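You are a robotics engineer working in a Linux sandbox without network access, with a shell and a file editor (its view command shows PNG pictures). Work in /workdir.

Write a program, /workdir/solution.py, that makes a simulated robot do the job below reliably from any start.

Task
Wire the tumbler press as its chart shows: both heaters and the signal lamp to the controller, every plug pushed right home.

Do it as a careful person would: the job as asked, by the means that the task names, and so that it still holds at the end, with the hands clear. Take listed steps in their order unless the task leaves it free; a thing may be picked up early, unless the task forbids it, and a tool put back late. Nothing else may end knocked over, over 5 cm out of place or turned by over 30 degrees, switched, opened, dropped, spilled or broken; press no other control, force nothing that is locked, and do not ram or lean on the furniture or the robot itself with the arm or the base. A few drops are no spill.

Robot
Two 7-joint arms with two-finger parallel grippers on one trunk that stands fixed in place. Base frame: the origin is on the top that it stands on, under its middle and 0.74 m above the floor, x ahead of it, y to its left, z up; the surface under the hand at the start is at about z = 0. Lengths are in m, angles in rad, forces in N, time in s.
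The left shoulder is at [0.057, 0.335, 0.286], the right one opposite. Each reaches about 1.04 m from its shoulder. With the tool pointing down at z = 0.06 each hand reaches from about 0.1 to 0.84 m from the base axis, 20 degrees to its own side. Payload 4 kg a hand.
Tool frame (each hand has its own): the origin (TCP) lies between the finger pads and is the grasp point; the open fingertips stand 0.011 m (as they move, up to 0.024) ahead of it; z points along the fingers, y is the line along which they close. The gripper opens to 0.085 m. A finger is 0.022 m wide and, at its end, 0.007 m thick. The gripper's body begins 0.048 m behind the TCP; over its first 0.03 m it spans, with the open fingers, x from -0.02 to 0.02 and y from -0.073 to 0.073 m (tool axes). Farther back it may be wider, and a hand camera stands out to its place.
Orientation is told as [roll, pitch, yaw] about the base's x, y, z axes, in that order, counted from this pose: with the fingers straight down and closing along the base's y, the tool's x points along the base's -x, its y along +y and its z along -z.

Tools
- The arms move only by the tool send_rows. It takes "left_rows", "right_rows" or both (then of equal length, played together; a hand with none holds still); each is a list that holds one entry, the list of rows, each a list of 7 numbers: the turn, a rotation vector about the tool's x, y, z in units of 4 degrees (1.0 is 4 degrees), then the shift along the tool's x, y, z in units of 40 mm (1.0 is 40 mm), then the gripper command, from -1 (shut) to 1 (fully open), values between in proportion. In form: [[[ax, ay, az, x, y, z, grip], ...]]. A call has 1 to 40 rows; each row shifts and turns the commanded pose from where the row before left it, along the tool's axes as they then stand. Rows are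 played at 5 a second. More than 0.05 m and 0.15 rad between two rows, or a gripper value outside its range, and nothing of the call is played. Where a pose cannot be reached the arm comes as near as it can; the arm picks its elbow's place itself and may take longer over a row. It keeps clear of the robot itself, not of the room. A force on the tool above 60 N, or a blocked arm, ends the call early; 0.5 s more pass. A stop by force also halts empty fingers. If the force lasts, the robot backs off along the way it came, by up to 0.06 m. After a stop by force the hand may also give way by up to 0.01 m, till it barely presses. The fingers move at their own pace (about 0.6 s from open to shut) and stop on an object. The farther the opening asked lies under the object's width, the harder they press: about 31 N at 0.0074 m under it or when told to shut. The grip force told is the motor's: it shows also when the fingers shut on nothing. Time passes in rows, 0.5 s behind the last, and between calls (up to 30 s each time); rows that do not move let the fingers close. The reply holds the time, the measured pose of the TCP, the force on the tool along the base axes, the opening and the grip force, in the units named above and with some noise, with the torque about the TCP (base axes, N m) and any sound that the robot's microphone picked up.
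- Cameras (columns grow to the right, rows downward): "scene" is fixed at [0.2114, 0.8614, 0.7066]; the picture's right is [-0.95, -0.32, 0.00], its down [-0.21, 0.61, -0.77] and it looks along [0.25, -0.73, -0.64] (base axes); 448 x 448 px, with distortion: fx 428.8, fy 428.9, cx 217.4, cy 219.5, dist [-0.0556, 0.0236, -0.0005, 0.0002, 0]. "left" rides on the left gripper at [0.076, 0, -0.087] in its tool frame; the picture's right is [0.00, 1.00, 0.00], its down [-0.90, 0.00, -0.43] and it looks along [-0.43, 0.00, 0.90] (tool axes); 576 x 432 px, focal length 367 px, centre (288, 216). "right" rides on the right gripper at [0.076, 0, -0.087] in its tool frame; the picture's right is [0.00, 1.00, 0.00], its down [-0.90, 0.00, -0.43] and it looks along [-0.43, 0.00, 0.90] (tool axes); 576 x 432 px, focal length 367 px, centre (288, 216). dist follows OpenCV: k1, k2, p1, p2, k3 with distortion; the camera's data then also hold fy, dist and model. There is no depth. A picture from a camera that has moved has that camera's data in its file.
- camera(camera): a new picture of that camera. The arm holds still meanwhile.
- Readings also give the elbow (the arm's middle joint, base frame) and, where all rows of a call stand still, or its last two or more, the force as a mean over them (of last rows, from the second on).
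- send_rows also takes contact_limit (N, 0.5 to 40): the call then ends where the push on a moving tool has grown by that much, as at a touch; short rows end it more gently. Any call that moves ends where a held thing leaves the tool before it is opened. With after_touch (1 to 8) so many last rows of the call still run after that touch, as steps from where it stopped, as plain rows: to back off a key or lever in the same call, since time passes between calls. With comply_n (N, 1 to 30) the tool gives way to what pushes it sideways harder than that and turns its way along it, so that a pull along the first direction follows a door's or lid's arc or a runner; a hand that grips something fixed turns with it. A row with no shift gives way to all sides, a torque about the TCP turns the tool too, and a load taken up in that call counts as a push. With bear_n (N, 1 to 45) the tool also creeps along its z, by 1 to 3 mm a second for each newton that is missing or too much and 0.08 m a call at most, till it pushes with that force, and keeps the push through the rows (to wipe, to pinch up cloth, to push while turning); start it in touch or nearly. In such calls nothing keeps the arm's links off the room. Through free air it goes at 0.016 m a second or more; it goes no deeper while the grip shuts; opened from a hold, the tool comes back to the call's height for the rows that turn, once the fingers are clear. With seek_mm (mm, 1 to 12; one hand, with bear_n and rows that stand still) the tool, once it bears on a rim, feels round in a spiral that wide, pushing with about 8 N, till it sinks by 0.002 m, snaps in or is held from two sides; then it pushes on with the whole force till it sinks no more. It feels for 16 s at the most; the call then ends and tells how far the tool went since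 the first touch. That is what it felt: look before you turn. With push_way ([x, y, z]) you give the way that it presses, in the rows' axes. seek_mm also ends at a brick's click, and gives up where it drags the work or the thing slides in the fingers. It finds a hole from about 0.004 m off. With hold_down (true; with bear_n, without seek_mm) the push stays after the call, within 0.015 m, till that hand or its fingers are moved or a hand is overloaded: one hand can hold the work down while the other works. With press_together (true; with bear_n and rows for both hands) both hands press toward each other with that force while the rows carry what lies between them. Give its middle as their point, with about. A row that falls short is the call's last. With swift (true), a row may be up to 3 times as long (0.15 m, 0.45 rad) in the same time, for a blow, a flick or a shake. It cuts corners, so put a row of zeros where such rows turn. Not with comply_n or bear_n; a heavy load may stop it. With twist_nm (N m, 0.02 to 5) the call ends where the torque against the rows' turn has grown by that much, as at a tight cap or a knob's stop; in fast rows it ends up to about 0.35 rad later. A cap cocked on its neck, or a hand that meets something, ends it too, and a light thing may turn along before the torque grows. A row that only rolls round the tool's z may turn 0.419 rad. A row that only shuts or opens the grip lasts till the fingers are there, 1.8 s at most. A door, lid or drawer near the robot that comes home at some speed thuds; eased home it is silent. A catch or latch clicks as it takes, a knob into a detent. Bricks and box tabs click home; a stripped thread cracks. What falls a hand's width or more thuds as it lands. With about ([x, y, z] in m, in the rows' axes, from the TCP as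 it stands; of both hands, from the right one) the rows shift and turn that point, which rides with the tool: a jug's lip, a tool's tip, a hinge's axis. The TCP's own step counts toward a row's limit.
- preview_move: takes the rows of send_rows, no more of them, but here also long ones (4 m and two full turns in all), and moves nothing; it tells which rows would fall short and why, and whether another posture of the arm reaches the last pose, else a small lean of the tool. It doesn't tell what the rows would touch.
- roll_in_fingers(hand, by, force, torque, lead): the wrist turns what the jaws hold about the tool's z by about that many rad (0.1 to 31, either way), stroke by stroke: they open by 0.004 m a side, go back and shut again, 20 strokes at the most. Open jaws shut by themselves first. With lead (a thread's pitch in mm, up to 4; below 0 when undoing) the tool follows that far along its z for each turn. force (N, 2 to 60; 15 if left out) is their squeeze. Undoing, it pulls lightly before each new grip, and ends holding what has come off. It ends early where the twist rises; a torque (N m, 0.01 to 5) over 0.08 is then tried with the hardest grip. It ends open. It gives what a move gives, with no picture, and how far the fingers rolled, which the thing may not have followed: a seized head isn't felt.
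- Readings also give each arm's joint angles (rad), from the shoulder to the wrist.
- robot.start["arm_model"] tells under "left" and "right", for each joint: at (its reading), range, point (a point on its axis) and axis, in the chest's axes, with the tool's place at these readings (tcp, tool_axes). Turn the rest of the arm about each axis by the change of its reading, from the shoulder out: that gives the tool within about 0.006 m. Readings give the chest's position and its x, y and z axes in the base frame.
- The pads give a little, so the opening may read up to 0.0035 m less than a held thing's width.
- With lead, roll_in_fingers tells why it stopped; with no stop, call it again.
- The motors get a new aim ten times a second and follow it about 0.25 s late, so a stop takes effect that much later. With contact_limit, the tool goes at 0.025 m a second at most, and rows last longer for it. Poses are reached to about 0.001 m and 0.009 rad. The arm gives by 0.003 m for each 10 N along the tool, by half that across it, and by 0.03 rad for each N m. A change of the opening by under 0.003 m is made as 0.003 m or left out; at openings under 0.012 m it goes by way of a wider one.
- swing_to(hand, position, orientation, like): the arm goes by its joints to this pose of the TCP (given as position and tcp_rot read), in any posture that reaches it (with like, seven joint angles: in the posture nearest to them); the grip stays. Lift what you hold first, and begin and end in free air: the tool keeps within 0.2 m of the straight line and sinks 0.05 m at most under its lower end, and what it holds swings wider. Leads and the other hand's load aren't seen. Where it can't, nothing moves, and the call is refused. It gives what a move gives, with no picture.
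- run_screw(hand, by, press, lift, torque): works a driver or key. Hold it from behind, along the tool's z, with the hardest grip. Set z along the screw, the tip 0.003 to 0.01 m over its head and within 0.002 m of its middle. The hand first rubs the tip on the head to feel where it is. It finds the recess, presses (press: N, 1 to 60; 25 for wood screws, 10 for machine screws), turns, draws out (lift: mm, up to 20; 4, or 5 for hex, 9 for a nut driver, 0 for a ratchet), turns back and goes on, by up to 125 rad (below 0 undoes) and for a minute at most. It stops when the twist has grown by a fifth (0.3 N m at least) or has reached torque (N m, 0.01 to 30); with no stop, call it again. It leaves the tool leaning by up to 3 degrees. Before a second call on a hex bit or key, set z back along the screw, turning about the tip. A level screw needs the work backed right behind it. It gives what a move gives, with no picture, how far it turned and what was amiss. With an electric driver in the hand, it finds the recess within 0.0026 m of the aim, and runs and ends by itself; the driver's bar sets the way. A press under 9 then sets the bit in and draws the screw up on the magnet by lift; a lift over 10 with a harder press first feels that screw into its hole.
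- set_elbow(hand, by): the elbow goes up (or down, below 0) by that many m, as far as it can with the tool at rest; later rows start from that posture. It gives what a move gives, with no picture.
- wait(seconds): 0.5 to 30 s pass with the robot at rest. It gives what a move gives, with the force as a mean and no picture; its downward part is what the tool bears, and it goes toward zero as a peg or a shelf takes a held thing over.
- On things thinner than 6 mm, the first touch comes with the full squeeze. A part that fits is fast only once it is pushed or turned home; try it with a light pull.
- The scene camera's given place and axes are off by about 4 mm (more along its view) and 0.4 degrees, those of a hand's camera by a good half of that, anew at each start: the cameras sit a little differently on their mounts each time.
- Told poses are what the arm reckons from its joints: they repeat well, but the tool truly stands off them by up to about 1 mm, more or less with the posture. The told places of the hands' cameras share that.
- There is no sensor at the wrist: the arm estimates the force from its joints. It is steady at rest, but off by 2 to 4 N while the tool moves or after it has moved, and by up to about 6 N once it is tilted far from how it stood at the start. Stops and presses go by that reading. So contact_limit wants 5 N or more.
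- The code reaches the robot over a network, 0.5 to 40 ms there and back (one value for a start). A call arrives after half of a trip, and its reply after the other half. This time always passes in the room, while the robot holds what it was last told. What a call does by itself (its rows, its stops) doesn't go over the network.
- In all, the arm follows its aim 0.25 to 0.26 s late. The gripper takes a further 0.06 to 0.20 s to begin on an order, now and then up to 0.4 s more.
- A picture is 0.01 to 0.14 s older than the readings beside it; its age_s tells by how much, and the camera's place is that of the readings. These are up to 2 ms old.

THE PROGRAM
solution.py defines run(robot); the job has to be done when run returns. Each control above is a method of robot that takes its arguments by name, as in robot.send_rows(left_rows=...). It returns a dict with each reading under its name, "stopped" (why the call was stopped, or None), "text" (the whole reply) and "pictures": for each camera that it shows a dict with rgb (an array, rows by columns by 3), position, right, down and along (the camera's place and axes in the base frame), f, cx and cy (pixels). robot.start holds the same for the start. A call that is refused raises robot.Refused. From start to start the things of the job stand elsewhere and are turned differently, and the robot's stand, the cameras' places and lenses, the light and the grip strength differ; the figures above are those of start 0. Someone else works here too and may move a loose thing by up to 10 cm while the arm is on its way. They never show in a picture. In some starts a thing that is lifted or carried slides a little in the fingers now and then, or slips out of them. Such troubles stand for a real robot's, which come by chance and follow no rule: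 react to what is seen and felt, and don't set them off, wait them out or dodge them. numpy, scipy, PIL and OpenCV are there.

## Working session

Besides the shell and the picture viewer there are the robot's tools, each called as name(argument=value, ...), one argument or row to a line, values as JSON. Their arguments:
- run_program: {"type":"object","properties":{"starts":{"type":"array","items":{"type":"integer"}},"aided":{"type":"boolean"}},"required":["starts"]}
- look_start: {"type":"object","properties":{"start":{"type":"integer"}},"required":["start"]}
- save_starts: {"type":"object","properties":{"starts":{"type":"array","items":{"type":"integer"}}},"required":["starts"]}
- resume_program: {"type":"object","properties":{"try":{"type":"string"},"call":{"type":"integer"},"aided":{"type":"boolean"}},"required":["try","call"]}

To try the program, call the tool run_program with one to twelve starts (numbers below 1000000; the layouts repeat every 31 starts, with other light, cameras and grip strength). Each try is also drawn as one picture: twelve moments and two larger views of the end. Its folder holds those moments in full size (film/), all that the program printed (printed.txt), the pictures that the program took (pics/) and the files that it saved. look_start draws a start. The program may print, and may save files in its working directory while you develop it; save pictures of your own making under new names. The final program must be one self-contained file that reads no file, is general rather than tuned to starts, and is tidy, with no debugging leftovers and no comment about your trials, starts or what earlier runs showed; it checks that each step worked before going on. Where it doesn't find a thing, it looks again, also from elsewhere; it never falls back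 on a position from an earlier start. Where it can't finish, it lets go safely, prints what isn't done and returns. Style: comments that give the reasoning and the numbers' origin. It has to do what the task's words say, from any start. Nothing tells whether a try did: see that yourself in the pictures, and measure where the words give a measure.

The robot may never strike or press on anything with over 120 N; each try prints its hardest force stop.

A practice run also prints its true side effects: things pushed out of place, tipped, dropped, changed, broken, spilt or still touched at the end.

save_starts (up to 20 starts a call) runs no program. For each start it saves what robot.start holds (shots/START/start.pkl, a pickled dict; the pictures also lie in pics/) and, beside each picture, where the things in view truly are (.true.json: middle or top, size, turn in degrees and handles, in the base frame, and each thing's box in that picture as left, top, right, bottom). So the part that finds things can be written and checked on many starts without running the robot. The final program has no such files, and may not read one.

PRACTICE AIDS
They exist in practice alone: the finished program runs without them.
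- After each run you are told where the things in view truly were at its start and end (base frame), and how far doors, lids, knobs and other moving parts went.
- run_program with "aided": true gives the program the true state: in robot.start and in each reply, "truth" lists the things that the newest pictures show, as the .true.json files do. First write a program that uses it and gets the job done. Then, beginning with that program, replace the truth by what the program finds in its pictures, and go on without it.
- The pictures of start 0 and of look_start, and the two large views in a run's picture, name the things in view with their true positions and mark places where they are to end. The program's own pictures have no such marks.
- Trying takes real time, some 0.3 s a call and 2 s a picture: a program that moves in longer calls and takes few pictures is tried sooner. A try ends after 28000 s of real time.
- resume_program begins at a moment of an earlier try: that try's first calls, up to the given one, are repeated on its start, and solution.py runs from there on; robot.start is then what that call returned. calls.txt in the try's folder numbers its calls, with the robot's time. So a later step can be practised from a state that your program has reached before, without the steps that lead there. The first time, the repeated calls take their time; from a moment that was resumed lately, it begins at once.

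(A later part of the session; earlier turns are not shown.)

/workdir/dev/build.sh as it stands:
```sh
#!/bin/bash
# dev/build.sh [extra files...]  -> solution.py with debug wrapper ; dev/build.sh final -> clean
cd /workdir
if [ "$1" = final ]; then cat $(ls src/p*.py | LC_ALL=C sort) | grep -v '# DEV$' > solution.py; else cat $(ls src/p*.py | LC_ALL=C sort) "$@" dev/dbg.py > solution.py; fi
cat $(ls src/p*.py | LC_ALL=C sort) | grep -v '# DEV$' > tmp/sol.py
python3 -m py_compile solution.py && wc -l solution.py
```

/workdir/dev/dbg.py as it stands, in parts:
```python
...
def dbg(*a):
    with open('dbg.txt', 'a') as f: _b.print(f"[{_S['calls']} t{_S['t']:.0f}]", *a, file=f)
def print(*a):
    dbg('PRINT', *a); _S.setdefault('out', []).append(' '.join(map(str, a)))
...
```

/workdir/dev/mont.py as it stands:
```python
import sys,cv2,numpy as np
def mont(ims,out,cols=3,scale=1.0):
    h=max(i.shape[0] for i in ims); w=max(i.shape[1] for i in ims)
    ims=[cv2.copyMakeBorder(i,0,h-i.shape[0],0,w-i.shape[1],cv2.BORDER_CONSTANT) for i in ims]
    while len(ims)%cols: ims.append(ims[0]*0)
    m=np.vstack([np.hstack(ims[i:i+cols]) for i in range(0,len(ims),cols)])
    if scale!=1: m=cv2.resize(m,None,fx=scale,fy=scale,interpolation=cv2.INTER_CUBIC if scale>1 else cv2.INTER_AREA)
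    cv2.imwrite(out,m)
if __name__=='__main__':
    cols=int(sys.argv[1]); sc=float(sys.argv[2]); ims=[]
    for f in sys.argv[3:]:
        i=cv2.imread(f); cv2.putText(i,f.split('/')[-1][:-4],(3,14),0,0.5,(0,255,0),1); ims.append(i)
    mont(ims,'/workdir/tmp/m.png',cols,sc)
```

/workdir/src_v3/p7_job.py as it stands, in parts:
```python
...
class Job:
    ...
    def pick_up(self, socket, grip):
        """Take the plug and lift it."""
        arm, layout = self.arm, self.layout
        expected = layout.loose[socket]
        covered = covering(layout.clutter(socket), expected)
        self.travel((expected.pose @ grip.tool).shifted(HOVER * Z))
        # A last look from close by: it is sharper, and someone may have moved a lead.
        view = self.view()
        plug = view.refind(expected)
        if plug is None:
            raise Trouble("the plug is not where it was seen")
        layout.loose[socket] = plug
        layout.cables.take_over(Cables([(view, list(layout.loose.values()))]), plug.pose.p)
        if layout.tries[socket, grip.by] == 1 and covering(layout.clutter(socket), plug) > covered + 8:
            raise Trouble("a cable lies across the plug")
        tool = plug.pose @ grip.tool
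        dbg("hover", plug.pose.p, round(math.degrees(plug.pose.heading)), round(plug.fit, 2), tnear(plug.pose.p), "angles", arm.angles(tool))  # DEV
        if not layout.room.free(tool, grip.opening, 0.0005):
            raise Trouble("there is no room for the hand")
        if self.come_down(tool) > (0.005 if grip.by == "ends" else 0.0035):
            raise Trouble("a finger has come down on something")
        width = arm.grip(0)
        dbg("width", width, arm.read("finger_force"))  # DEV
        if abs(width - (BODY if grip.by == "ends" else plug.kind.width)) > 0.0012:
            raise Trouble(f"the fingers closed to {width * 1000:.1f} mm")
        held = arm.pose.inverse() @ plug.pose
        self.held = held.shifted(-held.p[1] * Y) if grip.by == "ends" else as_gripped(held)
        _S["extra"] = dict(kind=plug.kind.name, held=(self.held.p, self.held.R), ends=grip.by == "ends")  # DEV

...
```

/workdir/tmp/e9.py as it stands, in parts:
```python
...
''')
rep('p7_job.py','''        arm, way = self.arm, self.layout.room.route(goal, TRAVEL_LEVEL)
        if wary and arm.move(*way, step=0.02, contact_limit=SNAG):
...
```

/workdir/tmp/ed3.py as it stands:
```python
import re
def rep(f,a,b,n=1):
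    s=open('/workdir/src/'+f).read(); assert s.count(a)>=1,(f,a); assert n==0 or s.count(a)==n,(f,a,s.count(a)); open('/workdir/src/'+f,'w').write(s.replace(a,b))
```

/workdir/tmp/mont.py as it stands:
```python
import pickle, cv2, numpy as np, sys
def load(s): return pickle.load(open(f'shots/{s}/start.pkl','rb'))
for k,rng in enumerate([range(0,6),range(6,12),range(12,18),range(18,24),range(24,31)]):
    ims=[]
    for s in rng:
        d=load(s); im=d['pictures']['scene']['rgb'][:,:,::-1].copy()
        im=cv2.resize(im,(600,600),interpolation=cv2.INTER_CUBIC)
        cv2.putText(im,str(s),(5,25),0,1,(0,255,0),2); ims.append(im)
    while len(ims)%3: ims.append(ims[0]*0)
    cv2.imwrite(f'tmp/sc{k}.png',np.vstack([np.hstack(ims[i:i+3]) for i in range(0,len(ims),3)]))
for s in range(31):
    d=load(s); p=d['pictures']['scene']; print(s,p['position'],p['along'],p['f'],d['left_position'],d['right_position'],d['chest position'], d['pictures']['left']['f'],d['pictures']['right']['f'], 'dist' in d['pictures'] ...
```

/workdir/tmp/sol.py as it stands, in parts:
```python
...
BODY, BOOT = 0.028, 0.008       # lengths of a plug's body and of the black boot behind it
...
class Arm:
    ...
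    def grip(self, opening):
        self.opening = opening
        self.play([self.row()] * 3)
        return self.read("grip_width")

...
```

```bash
cd /workdir && cat > solution.py <<'E'
def run(robot):
    print([l for l in robot.start["text"].split("\n") if not l.startswith(("left_", "chest"))])
E
```

```text
(no output)
```

resume_program(
  try="039_start207",
  call=309,
)

```text
start 207: the program ran to its end; ended at 639 s after 0 calls; force stops 1, the hardest at 60 N; side effects: tp lead b is still touched; tp lead is still touched; picture: runs/040_start207/film.png
truly, at the start (base frame, m): heater lead middle [0.589, -0.173, 0.004]; heater plug middle [0.731, -0.294, 0.008], turned -131.0 degrees; heater plug middle [0.447, -0.051, 0.008], turned 49.0 degrees; probe lead middle [0.7, -0.303, 0.003]; probe plug middle [0.814, -0.454, 0.006], turned -143.0 degrees; probe plug middle [0.588, -0.151, 0.006], turned 35.0 degrees; lamp lead middle [0.614, -0.002, 0.004]; lamp plug middle [0.728, -0.149, 0.006], turned -143.0 degrees; lamp plug middle [0.503, 0.148, 0.006], turned 40.0 degrees; heater lead middle [0.358, 0.144, 0.004]; heater plug middle [0.529, 0.067, 0.008], turned -109.0 degrees; heater plug middle [0.195, 0.234, 0.008], turned 61.0 degrees; probe lead middle [0.509, 0.109, 0.003]; probe plug middle [0.658, -0.002, 0.006], turned -134.0 degrees; probe plug middle [0.354, 0.212, 0.006], turned 63.0 degrees
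truly, at the end (base frame, m): heater lead middle [0.675, -0.179, 0.028]; heater plug middle [0.675, -0.31, 0.045], turned 135.0 degrees; heater plug middle [0.551, -0.186, 0.045], turned 134.0 degrees; probe lead middle [0.725, -0.295, 0.003]; probe plug middle [0.814, -0.454, 0.007], turned -143.0 degrees; probe plug middle [0.633, -0.14, 0.006], turned 41.0 degrees; lamp lead middle [0.468, 0.019, 0.023]; lamp plug middle [0.483, -0.117, 0.044], turned 135.0 degrees; lamp plug middle [0.345, 0.02, 0.045], turned 135.0 degrees; heater lead middle [0.452, 0.064, 0.015]; heater plug middle [0.449, -0.084, 0.045], turned 135.0 degrees; heater plug middle [0.336, 0.2, 0.008], turned 59.0 degrees; probe lead middle [0.461, 0.089, 0.014]; probe plug middle [0.414, -0.052, 0.045], turned 135.0 degrees; probe plug middle [0.354, 0.214, 0.007], turned 73.0 degrees
['time: 638.7', 'right_position: [0.6306, -0.13, 0.0368]', 'right_tcp_rot: [0.002, -0.099, -2.494]', 'right_force: [0.7, -0.3, 1.9]', 'right_mean force: [0.19, -0.04, 5.04]', 'right_torque: [0.2, 0.06, 0.05]', 'right_grip_width: 0.0032', 'right_finger_force: 37.5', 'right_joint angles: [0.349, 1.033, -0.002, 1.059, 0.037, 1.145, 0.281]', 'right_elbow: [0.4011, -0.211, 0.5011]', "right joints allow a turn about the tool's z of: [3.84, -3.142]", 'stops so far: 1, the hardest at 60 N', 'stopped in row 1 (right hand): the force on the tool passed its limit at 60 N (the readings are from after the stop); the commanded pose is now the measured one']
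```

```bash
cd /workdir && dev/build.sh final; ls runs/039_start207/pics | grep png | tr '\n' ' ' | fold -w 200; grep -c camera runs/039_start207/calls.txt; awk '$4=="camera"{n++; if($1>=295&&$1<=330) print n,$1}' runs/039_start207/calls.txt; ls runs/040_start207/ runs/040_start207/pics
```

```text
1745 solution.py
000_left.png 000_right.png 000_scene.png 003_left.png 004_right.png 010_right.png 013_right.png 015_right.png 017_right.png 020_right.png 022_right.png 026_right.png 028_right.png 031_right.png 033_ri
ght.png 036_right.png 039_right.png 043_right.png 056_right.png 059_right.png 061_right.png 064_right.png 066_right.png 069_right.png 073_right.png 081_right.png 103_right.png 105_right.png 107_right.
png 110_right.png 112_right.png 114_right.png 118_right.png 124_right.png 144_right.png 146_right.png 148_right.png 150_right.png 153_right.png 155_right.png 159_right.png 165_right.png 185_right.png 
187_right.png 189_right.png 191_right.png 193_right.png 196_right.png 199_right.png 205_right.png 225_right.png 228_right.png 230_right.png 232_right.png 234_right.png 236_right.png 240_right.png 245_
right.png 265_right.png 268_right.png 270_right.png 272_right.png 274_right.png 276_right.png 279_right.png 293_right.png 296_right.png 298_right.png 300_right.png 302_right.png 304_right.png 307_righ
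t.png 313_right.png 331_right.png 334_right.png 336_right.png 338_right.png 340_right.png 342_right.png 345_right.png 356_right.png 358_right.png 360_right.png 362_right.png 364_right.png 366_right.pn
g 369_right.png 378_right.png 398_right.png 400_right.png 402_right.png 404_right.png 407_right.png 414_right.png 435_right.png 437_right.png 439_right.png 441_right.png 445_right.png 458_right.png 46
0_right.png 462_right.png 464_right.png 468_right.png 474_right.png 493_right.png 495_right.png 497_right.png 499_right.png 502_right.png 507_right.png 527_right.png 529_right.png 531_right.png 533_ri
ght.png 662_right.png 664_right.png 666_right.png 668_right.png 116
73 296
74 298
75 300
76 302
77 305
78 315
79 317
80 319
81 321
82 323
83 325
84 328
runs/040_start207/:
calls.txt
film
film.png
printed.txt
solution.pyls: cannot access 'runs/040_start207/pics': No such file or directory
```

View /workdir/runs/040_start207/film.png

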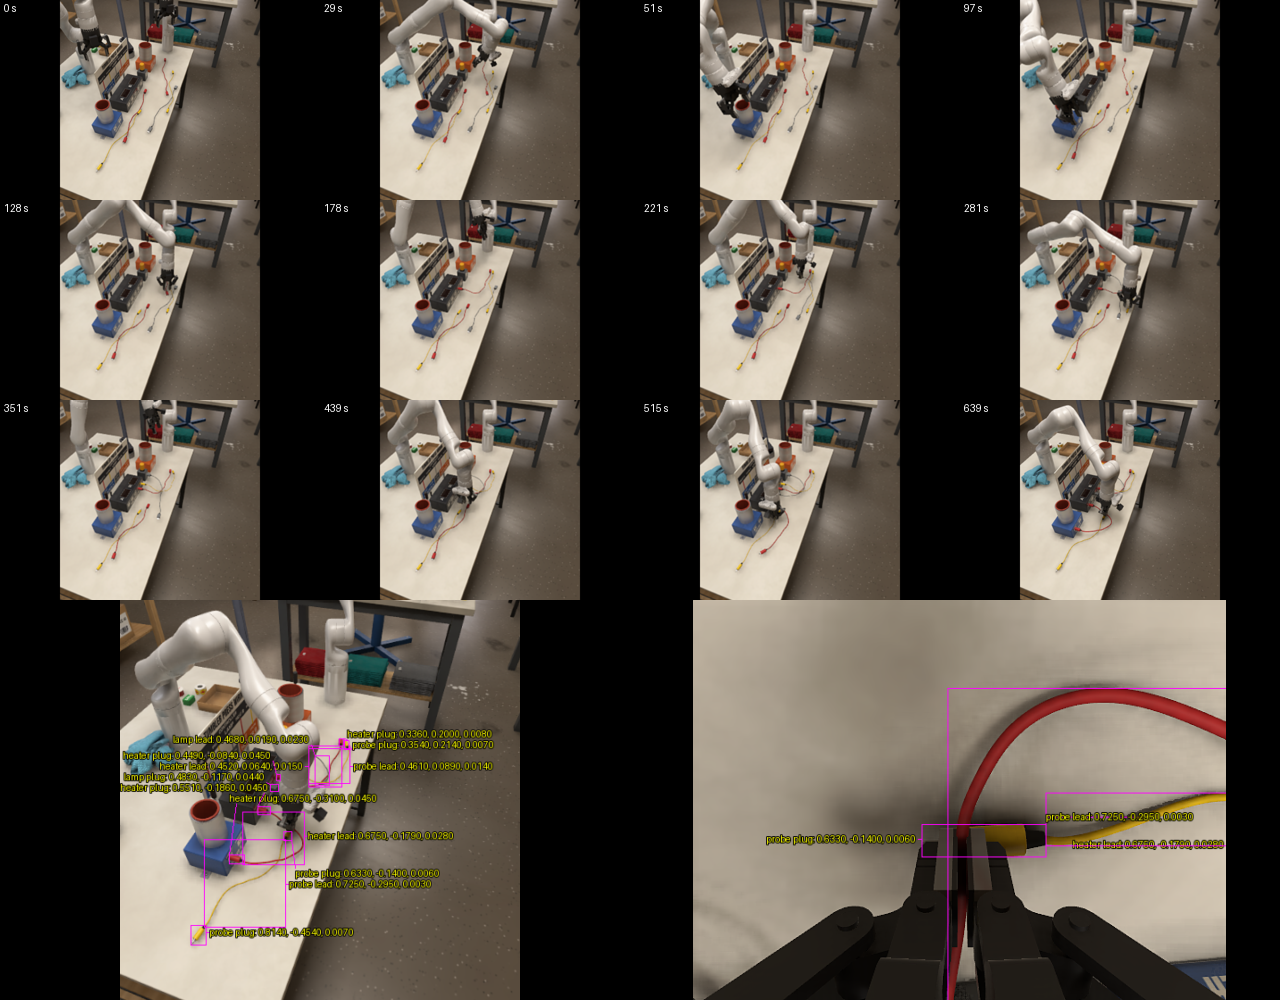

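```bash
cd /workdir && F=($(ls runs/039_start207/pics/*.png | grep -v '/000_')); echo ${F[76]}; python3 dev/mont.py 2 1.0 ${F[72]} ${F[76]} ${F[79]} ${F[83]}; cat ${F[76]%.png}.json
```

```text
runs/039_start207/pics/345_right.png
{"position": [0.6964, -0.0807, 0.1434], "right": [0.5856, -0.8106, -0.0021], "down": [-0.6907, -0.5003, 0.522], "along": [-0.4242, -0.3044, -0.853], "f": 367.1, "cx": 288.0, "cy": 216.0, "age_s": 0.054}
```

View /workdir/tmp/m.png

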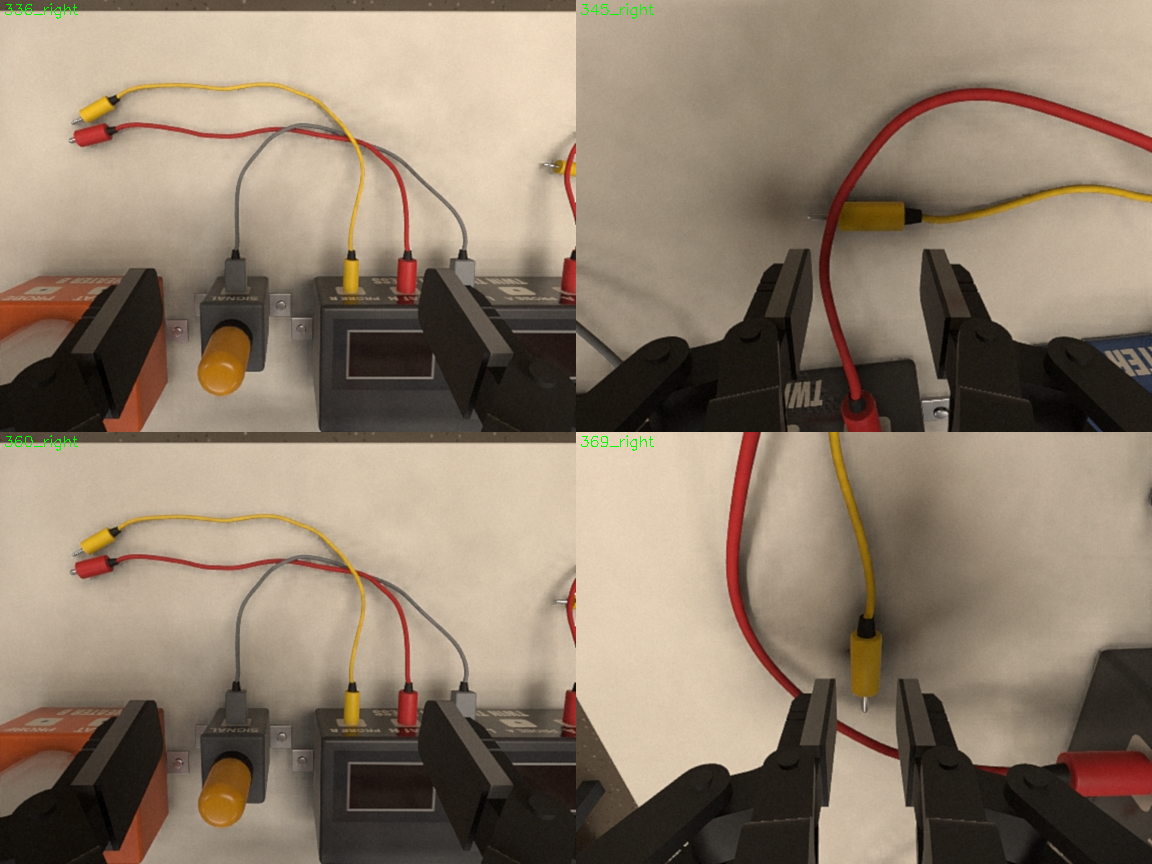

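```bash
cd /workdir && cat > solution.py <<'E'
def run(robot):
    r = robot.start
    def show(n, r): print(n, r["right_position"], r["right_force"], r["right_grip_width"], r["right_finger_force"], (r.get("stopped") or "")[:70])
    show("start", r)
    robot.camera(camera="right")
    for o in (0.035, 0.031, 0.027, 0.023, 0.019, 0.0):
        r = robot.send_rows(right_rows=[[[0, 0, 0, 0, 0, 0, 2 * o / 0.085 - 1]] * 3]); show(o, r)
        robot.camera(camera="right")
E
```

```text
(no output)
```

resume_program(
  try="039_start207",
  call=308,
)

```text
start 207: the program ran to its end; ended at 647 s after 13 calls; force stops 0; side effects: tp lead b is still touched; tp lead is still touched; picture: runs/041_start207/film.png
truly, at the start (base frame, m): heater lead middle [0.589, -0.173, 0.004]; heater plug middle [0.731, -0.294, 0.008], turned -131.0 degrees; heater plug middle [0.447, -0.051, 0.008], turned 49.0 degrees; probe lead middle [0.7, -0.303, 0.003]; probe plug middle [0.814, -0.454, 0.006], turned -143.0 degrees; probe plug middle [0.588, -0.151, 0.006], turned 35.0 degrees; lamp lead middle [0.614, -0.002, 0.004]; lamp plug middle [0.728, -0.149, 0.006], turned -143.0 degrees; lamp plug middle [0.503, 0.148, 0.006], turned 40.0 degrees; heater lead middle [0.358, 0.144, 0.004]; heater plug middle [0.529, 0.067, 0.008], turned -109.0 degrees; heater plug middle [0.195, 0.234, 0.008], turned 61.0 degrees; probe lead middle [0.509, 0.109, 0.003]; probe plug middle [0.658, -0.002, 0.006], turned -134.0 degrees; probe plug middle [0.354, 0.212, 0.006], turned 63.0 degrees
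truly, at the end (base frame, m): heater lead middle [0.675, -0.18, 0.027]; heater plug middle [0.676, -0.31, 0.045], turned 135.0 degrees; heater plug middle [0.551, -0.186, 0.045], turned 135.0 degrees; probe lead middle [0.723, -0.294, 0.003]; probe plug middle [0.814, -0.454, 0.007], turned -143.0 degrees; probe plug middle [0.631, -0.135, 0.006], turned 38.0 degrees; lamp lead middle [0.468, 0.019, 0.023]; lamp plug middle [0.483, -0.117, 0.044], turned 135.0 degrees; lamp plug middle [0.345, 0.02, 0.045], turned 135.0 degrees; heater lead middle [0.452, 0.064, 0.015]; heater plug middle [0.449, -0.084, 0.045], turned 135.0 degrees; heater plug middle [0.336, 0.2, 0.008], turned 59.0 degrees; probe lead middle [0.461, 0.089, 0.014]; probe plug middle [0.414, -0.052, 0.045], turned 135.0 degrees; probe plug middle [0.354, 0.214, 0.007], turned 73.0 degrees
start [0.6304, -0.1323, 0.0319] [1.2, -0.1, 3.3] 0.0389 0.3 stopped in row 5 (right hand): the force on the tool changed by as muc
0.035 [0.6301, -0.1328, 0.0324] [0.7, -0.6, 1.0] 0.0331 0.5 
0.031 [0.6297, -0.1317, 0.0325] [0.8, 1.1, 2.7] 0.0316 0.2 
0.027 [0.6306, -0.1315, 0.0363] [1.9, 0.5, 3.2] 0.0276 0.0 stopped in row 3 (right hand): the held thing left the tool; the comma
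0.023 [0.6313, -0.1317, 0.0364] [-0.2, -0.1, 3.5] 0.0228 1.7 
0.019 [0.6312, -0.1313, 0.0368] [0.2, -1.0, 3.7] 0.018 0.0 
0.0 [0.6308, -0.1317, 0.0369] [0.8, -0.5, 5.2] 0.0032 37.6
```

```bash
cd /workdir && cat > solution.py <<'E'
def run(robot):
    r = robot.start
    def show(n, r): print(n, r["right_position"], r["right_force"], r["right_grip_width"], r["right_finger_force"], (r.get("stopped") or "")[:70])
    for o in (0.026, 0.0):
        r = robot.send_rows(right_rows=[[[0, 0, 0, 0, 0, 0, 2 * o / 0.085 - 1]] * 3]); show(o, r)
E
```

```text
(no output)
```

resume_program(
  try="039_start207",
  call=308,
)

```text
start 207: the program ran to its end; ended at 640 s after 2 calls; force stops 0; side effects: tp lead b is still touched; tp lead is still touched; picture: runs/042_start207/film.png
truly, at the start (base frame, m): heater lead middle [0.589, -0.173, 0.004]; heater plug middle [0.731, -0.294, 0.008], turned -131.0 degrees; heater plug middle [0.447, -0.051, 0.008], turned 49.0 degrees; probe lead middle [0.7, -0.303, 0.003]; probe plug middle [0.814, -0.454, 0.006], turned -143.0 degrees; probe plug middle [0.588, -0.151, 0.006], turned 35.0 degrees; lamp lead middle [0.614, -0.002, 0.004]; lamp plug middle [0.728, -0.149, 0.006], turned -143.0 degrees; lamp plug middle [0.503, 0.148, 0.006], turned 40.0 degrees; heater lead middle [0.358, 0.144, 0.004]; heater plug middle [0.529, 0.067, 0.008], turned -109.0 degrees; heater plug middle [0.195, 0.234, 0.008], turned 61.0 degrees; probe lead middle [0.509, 0.109, 0.003]; probe plug middle [0.658, -0.002, 0.006], turned -134.0 degrees; probe plug middle [0.354, 0.212, 0.006], turned 63.0 degrees
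truly, at the end (base frame, m): heater lead middle [0.674, -0.179, 0.027]; heater plug middle [0.676, -0.31, 0.045], turned 135.0 degrees; heater plug middle [0.551, -0.186, 0.045], turned 135.0 degrees; probe lead middle [0.723, -0.296, 0.003]; probe plug middle [0.814, -0.454, 0.007], turned -143.0 degrees; probe plug middle [0.632, -0.137, 0.006], turned 35.0 degrees; lamp lead middle [0.468, 0.019, 0.023]; lamp plug middle [0.483, -0.117, 0.044], turned 135.0 degrees; heater lead middle [0.452, 0.064, 0.015]; heater plug middle [0.449, -0.084, 0.045], turned 135.0 degrees; heater plug middle [0.336, 0.2, 0.008], turned 59.0 degrees; probe lead middle [0.461, 0.089, 0.014]; probe plug middle [0.354, 0.214, 0.007], turned 73.0 degrees
0.026 [0.6306, -0.1323, 0.0357] [-2.3, -1.3, 6.4] 0.0256 32.7 
0.0 [0.6312, -0.13, 0.0368] [-0.1, 3.0, 5.4] 0.0032 34.4
```

```bash
cd /workdir/tmp && python3 - <<'E'
from ed3 import rep
rep('p7_job.py','''        width = arm.grip(0)
        dbg("width"''','''        if grip.by == "ends":       # tips that ride up over the edges at full speed would jolt the arm
            arm.grip(BODY - 0.002)
        width = arm.grip(0)
        dbg("width"''')
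E
cd .. && dev/build.sh final && python3 tmp/unused.py 108; cp solution.py tmp/final_v4.py; cat tmp/endm.py; python3 tmp/endm.py $(ls runs | grep ^039)
```

```text
1747 solution.py
unused global [('_', 1124)]
undefined set()
import sys,glob,re
from PIL import Image
# last survey pictures of tries: endm.py RUNPREFIX...
rows=[]
for pre in sys.argv[1:]:
    for d in sorted(glob.glob(f'/workdir/runs/{pre}*')):
        fs=sorted(glob.glob(d+'/pics/*.png'),key=lambda f:int(re.search(r'/(\d+)_[a-z]+\.png',f).group(1)))[-4:]
        rows.append([Image.open(f).convert('RGB').crop((0,60,576,330)) for f in fs])
if len(rows)==1:
    r=rows[0]; m=Image.new('RGB',(1152,540))
    for i,im in enumerate(r): m.paste(im,(576*(i%2),270*(i//2)))
    m=m.resize((1728,810),Image.LANCZOS)
else:
    w,h=432,202; m=Image.new('RGB',(4*w,h*len(rows)))
    for j,r in enumerate(rows):
        for i,im in enumerate(r): m.paste(im.resize((w,h),Image.LANCZOS),(w*i,h*j))
m.save('/workdir/tmp/m.png')
```

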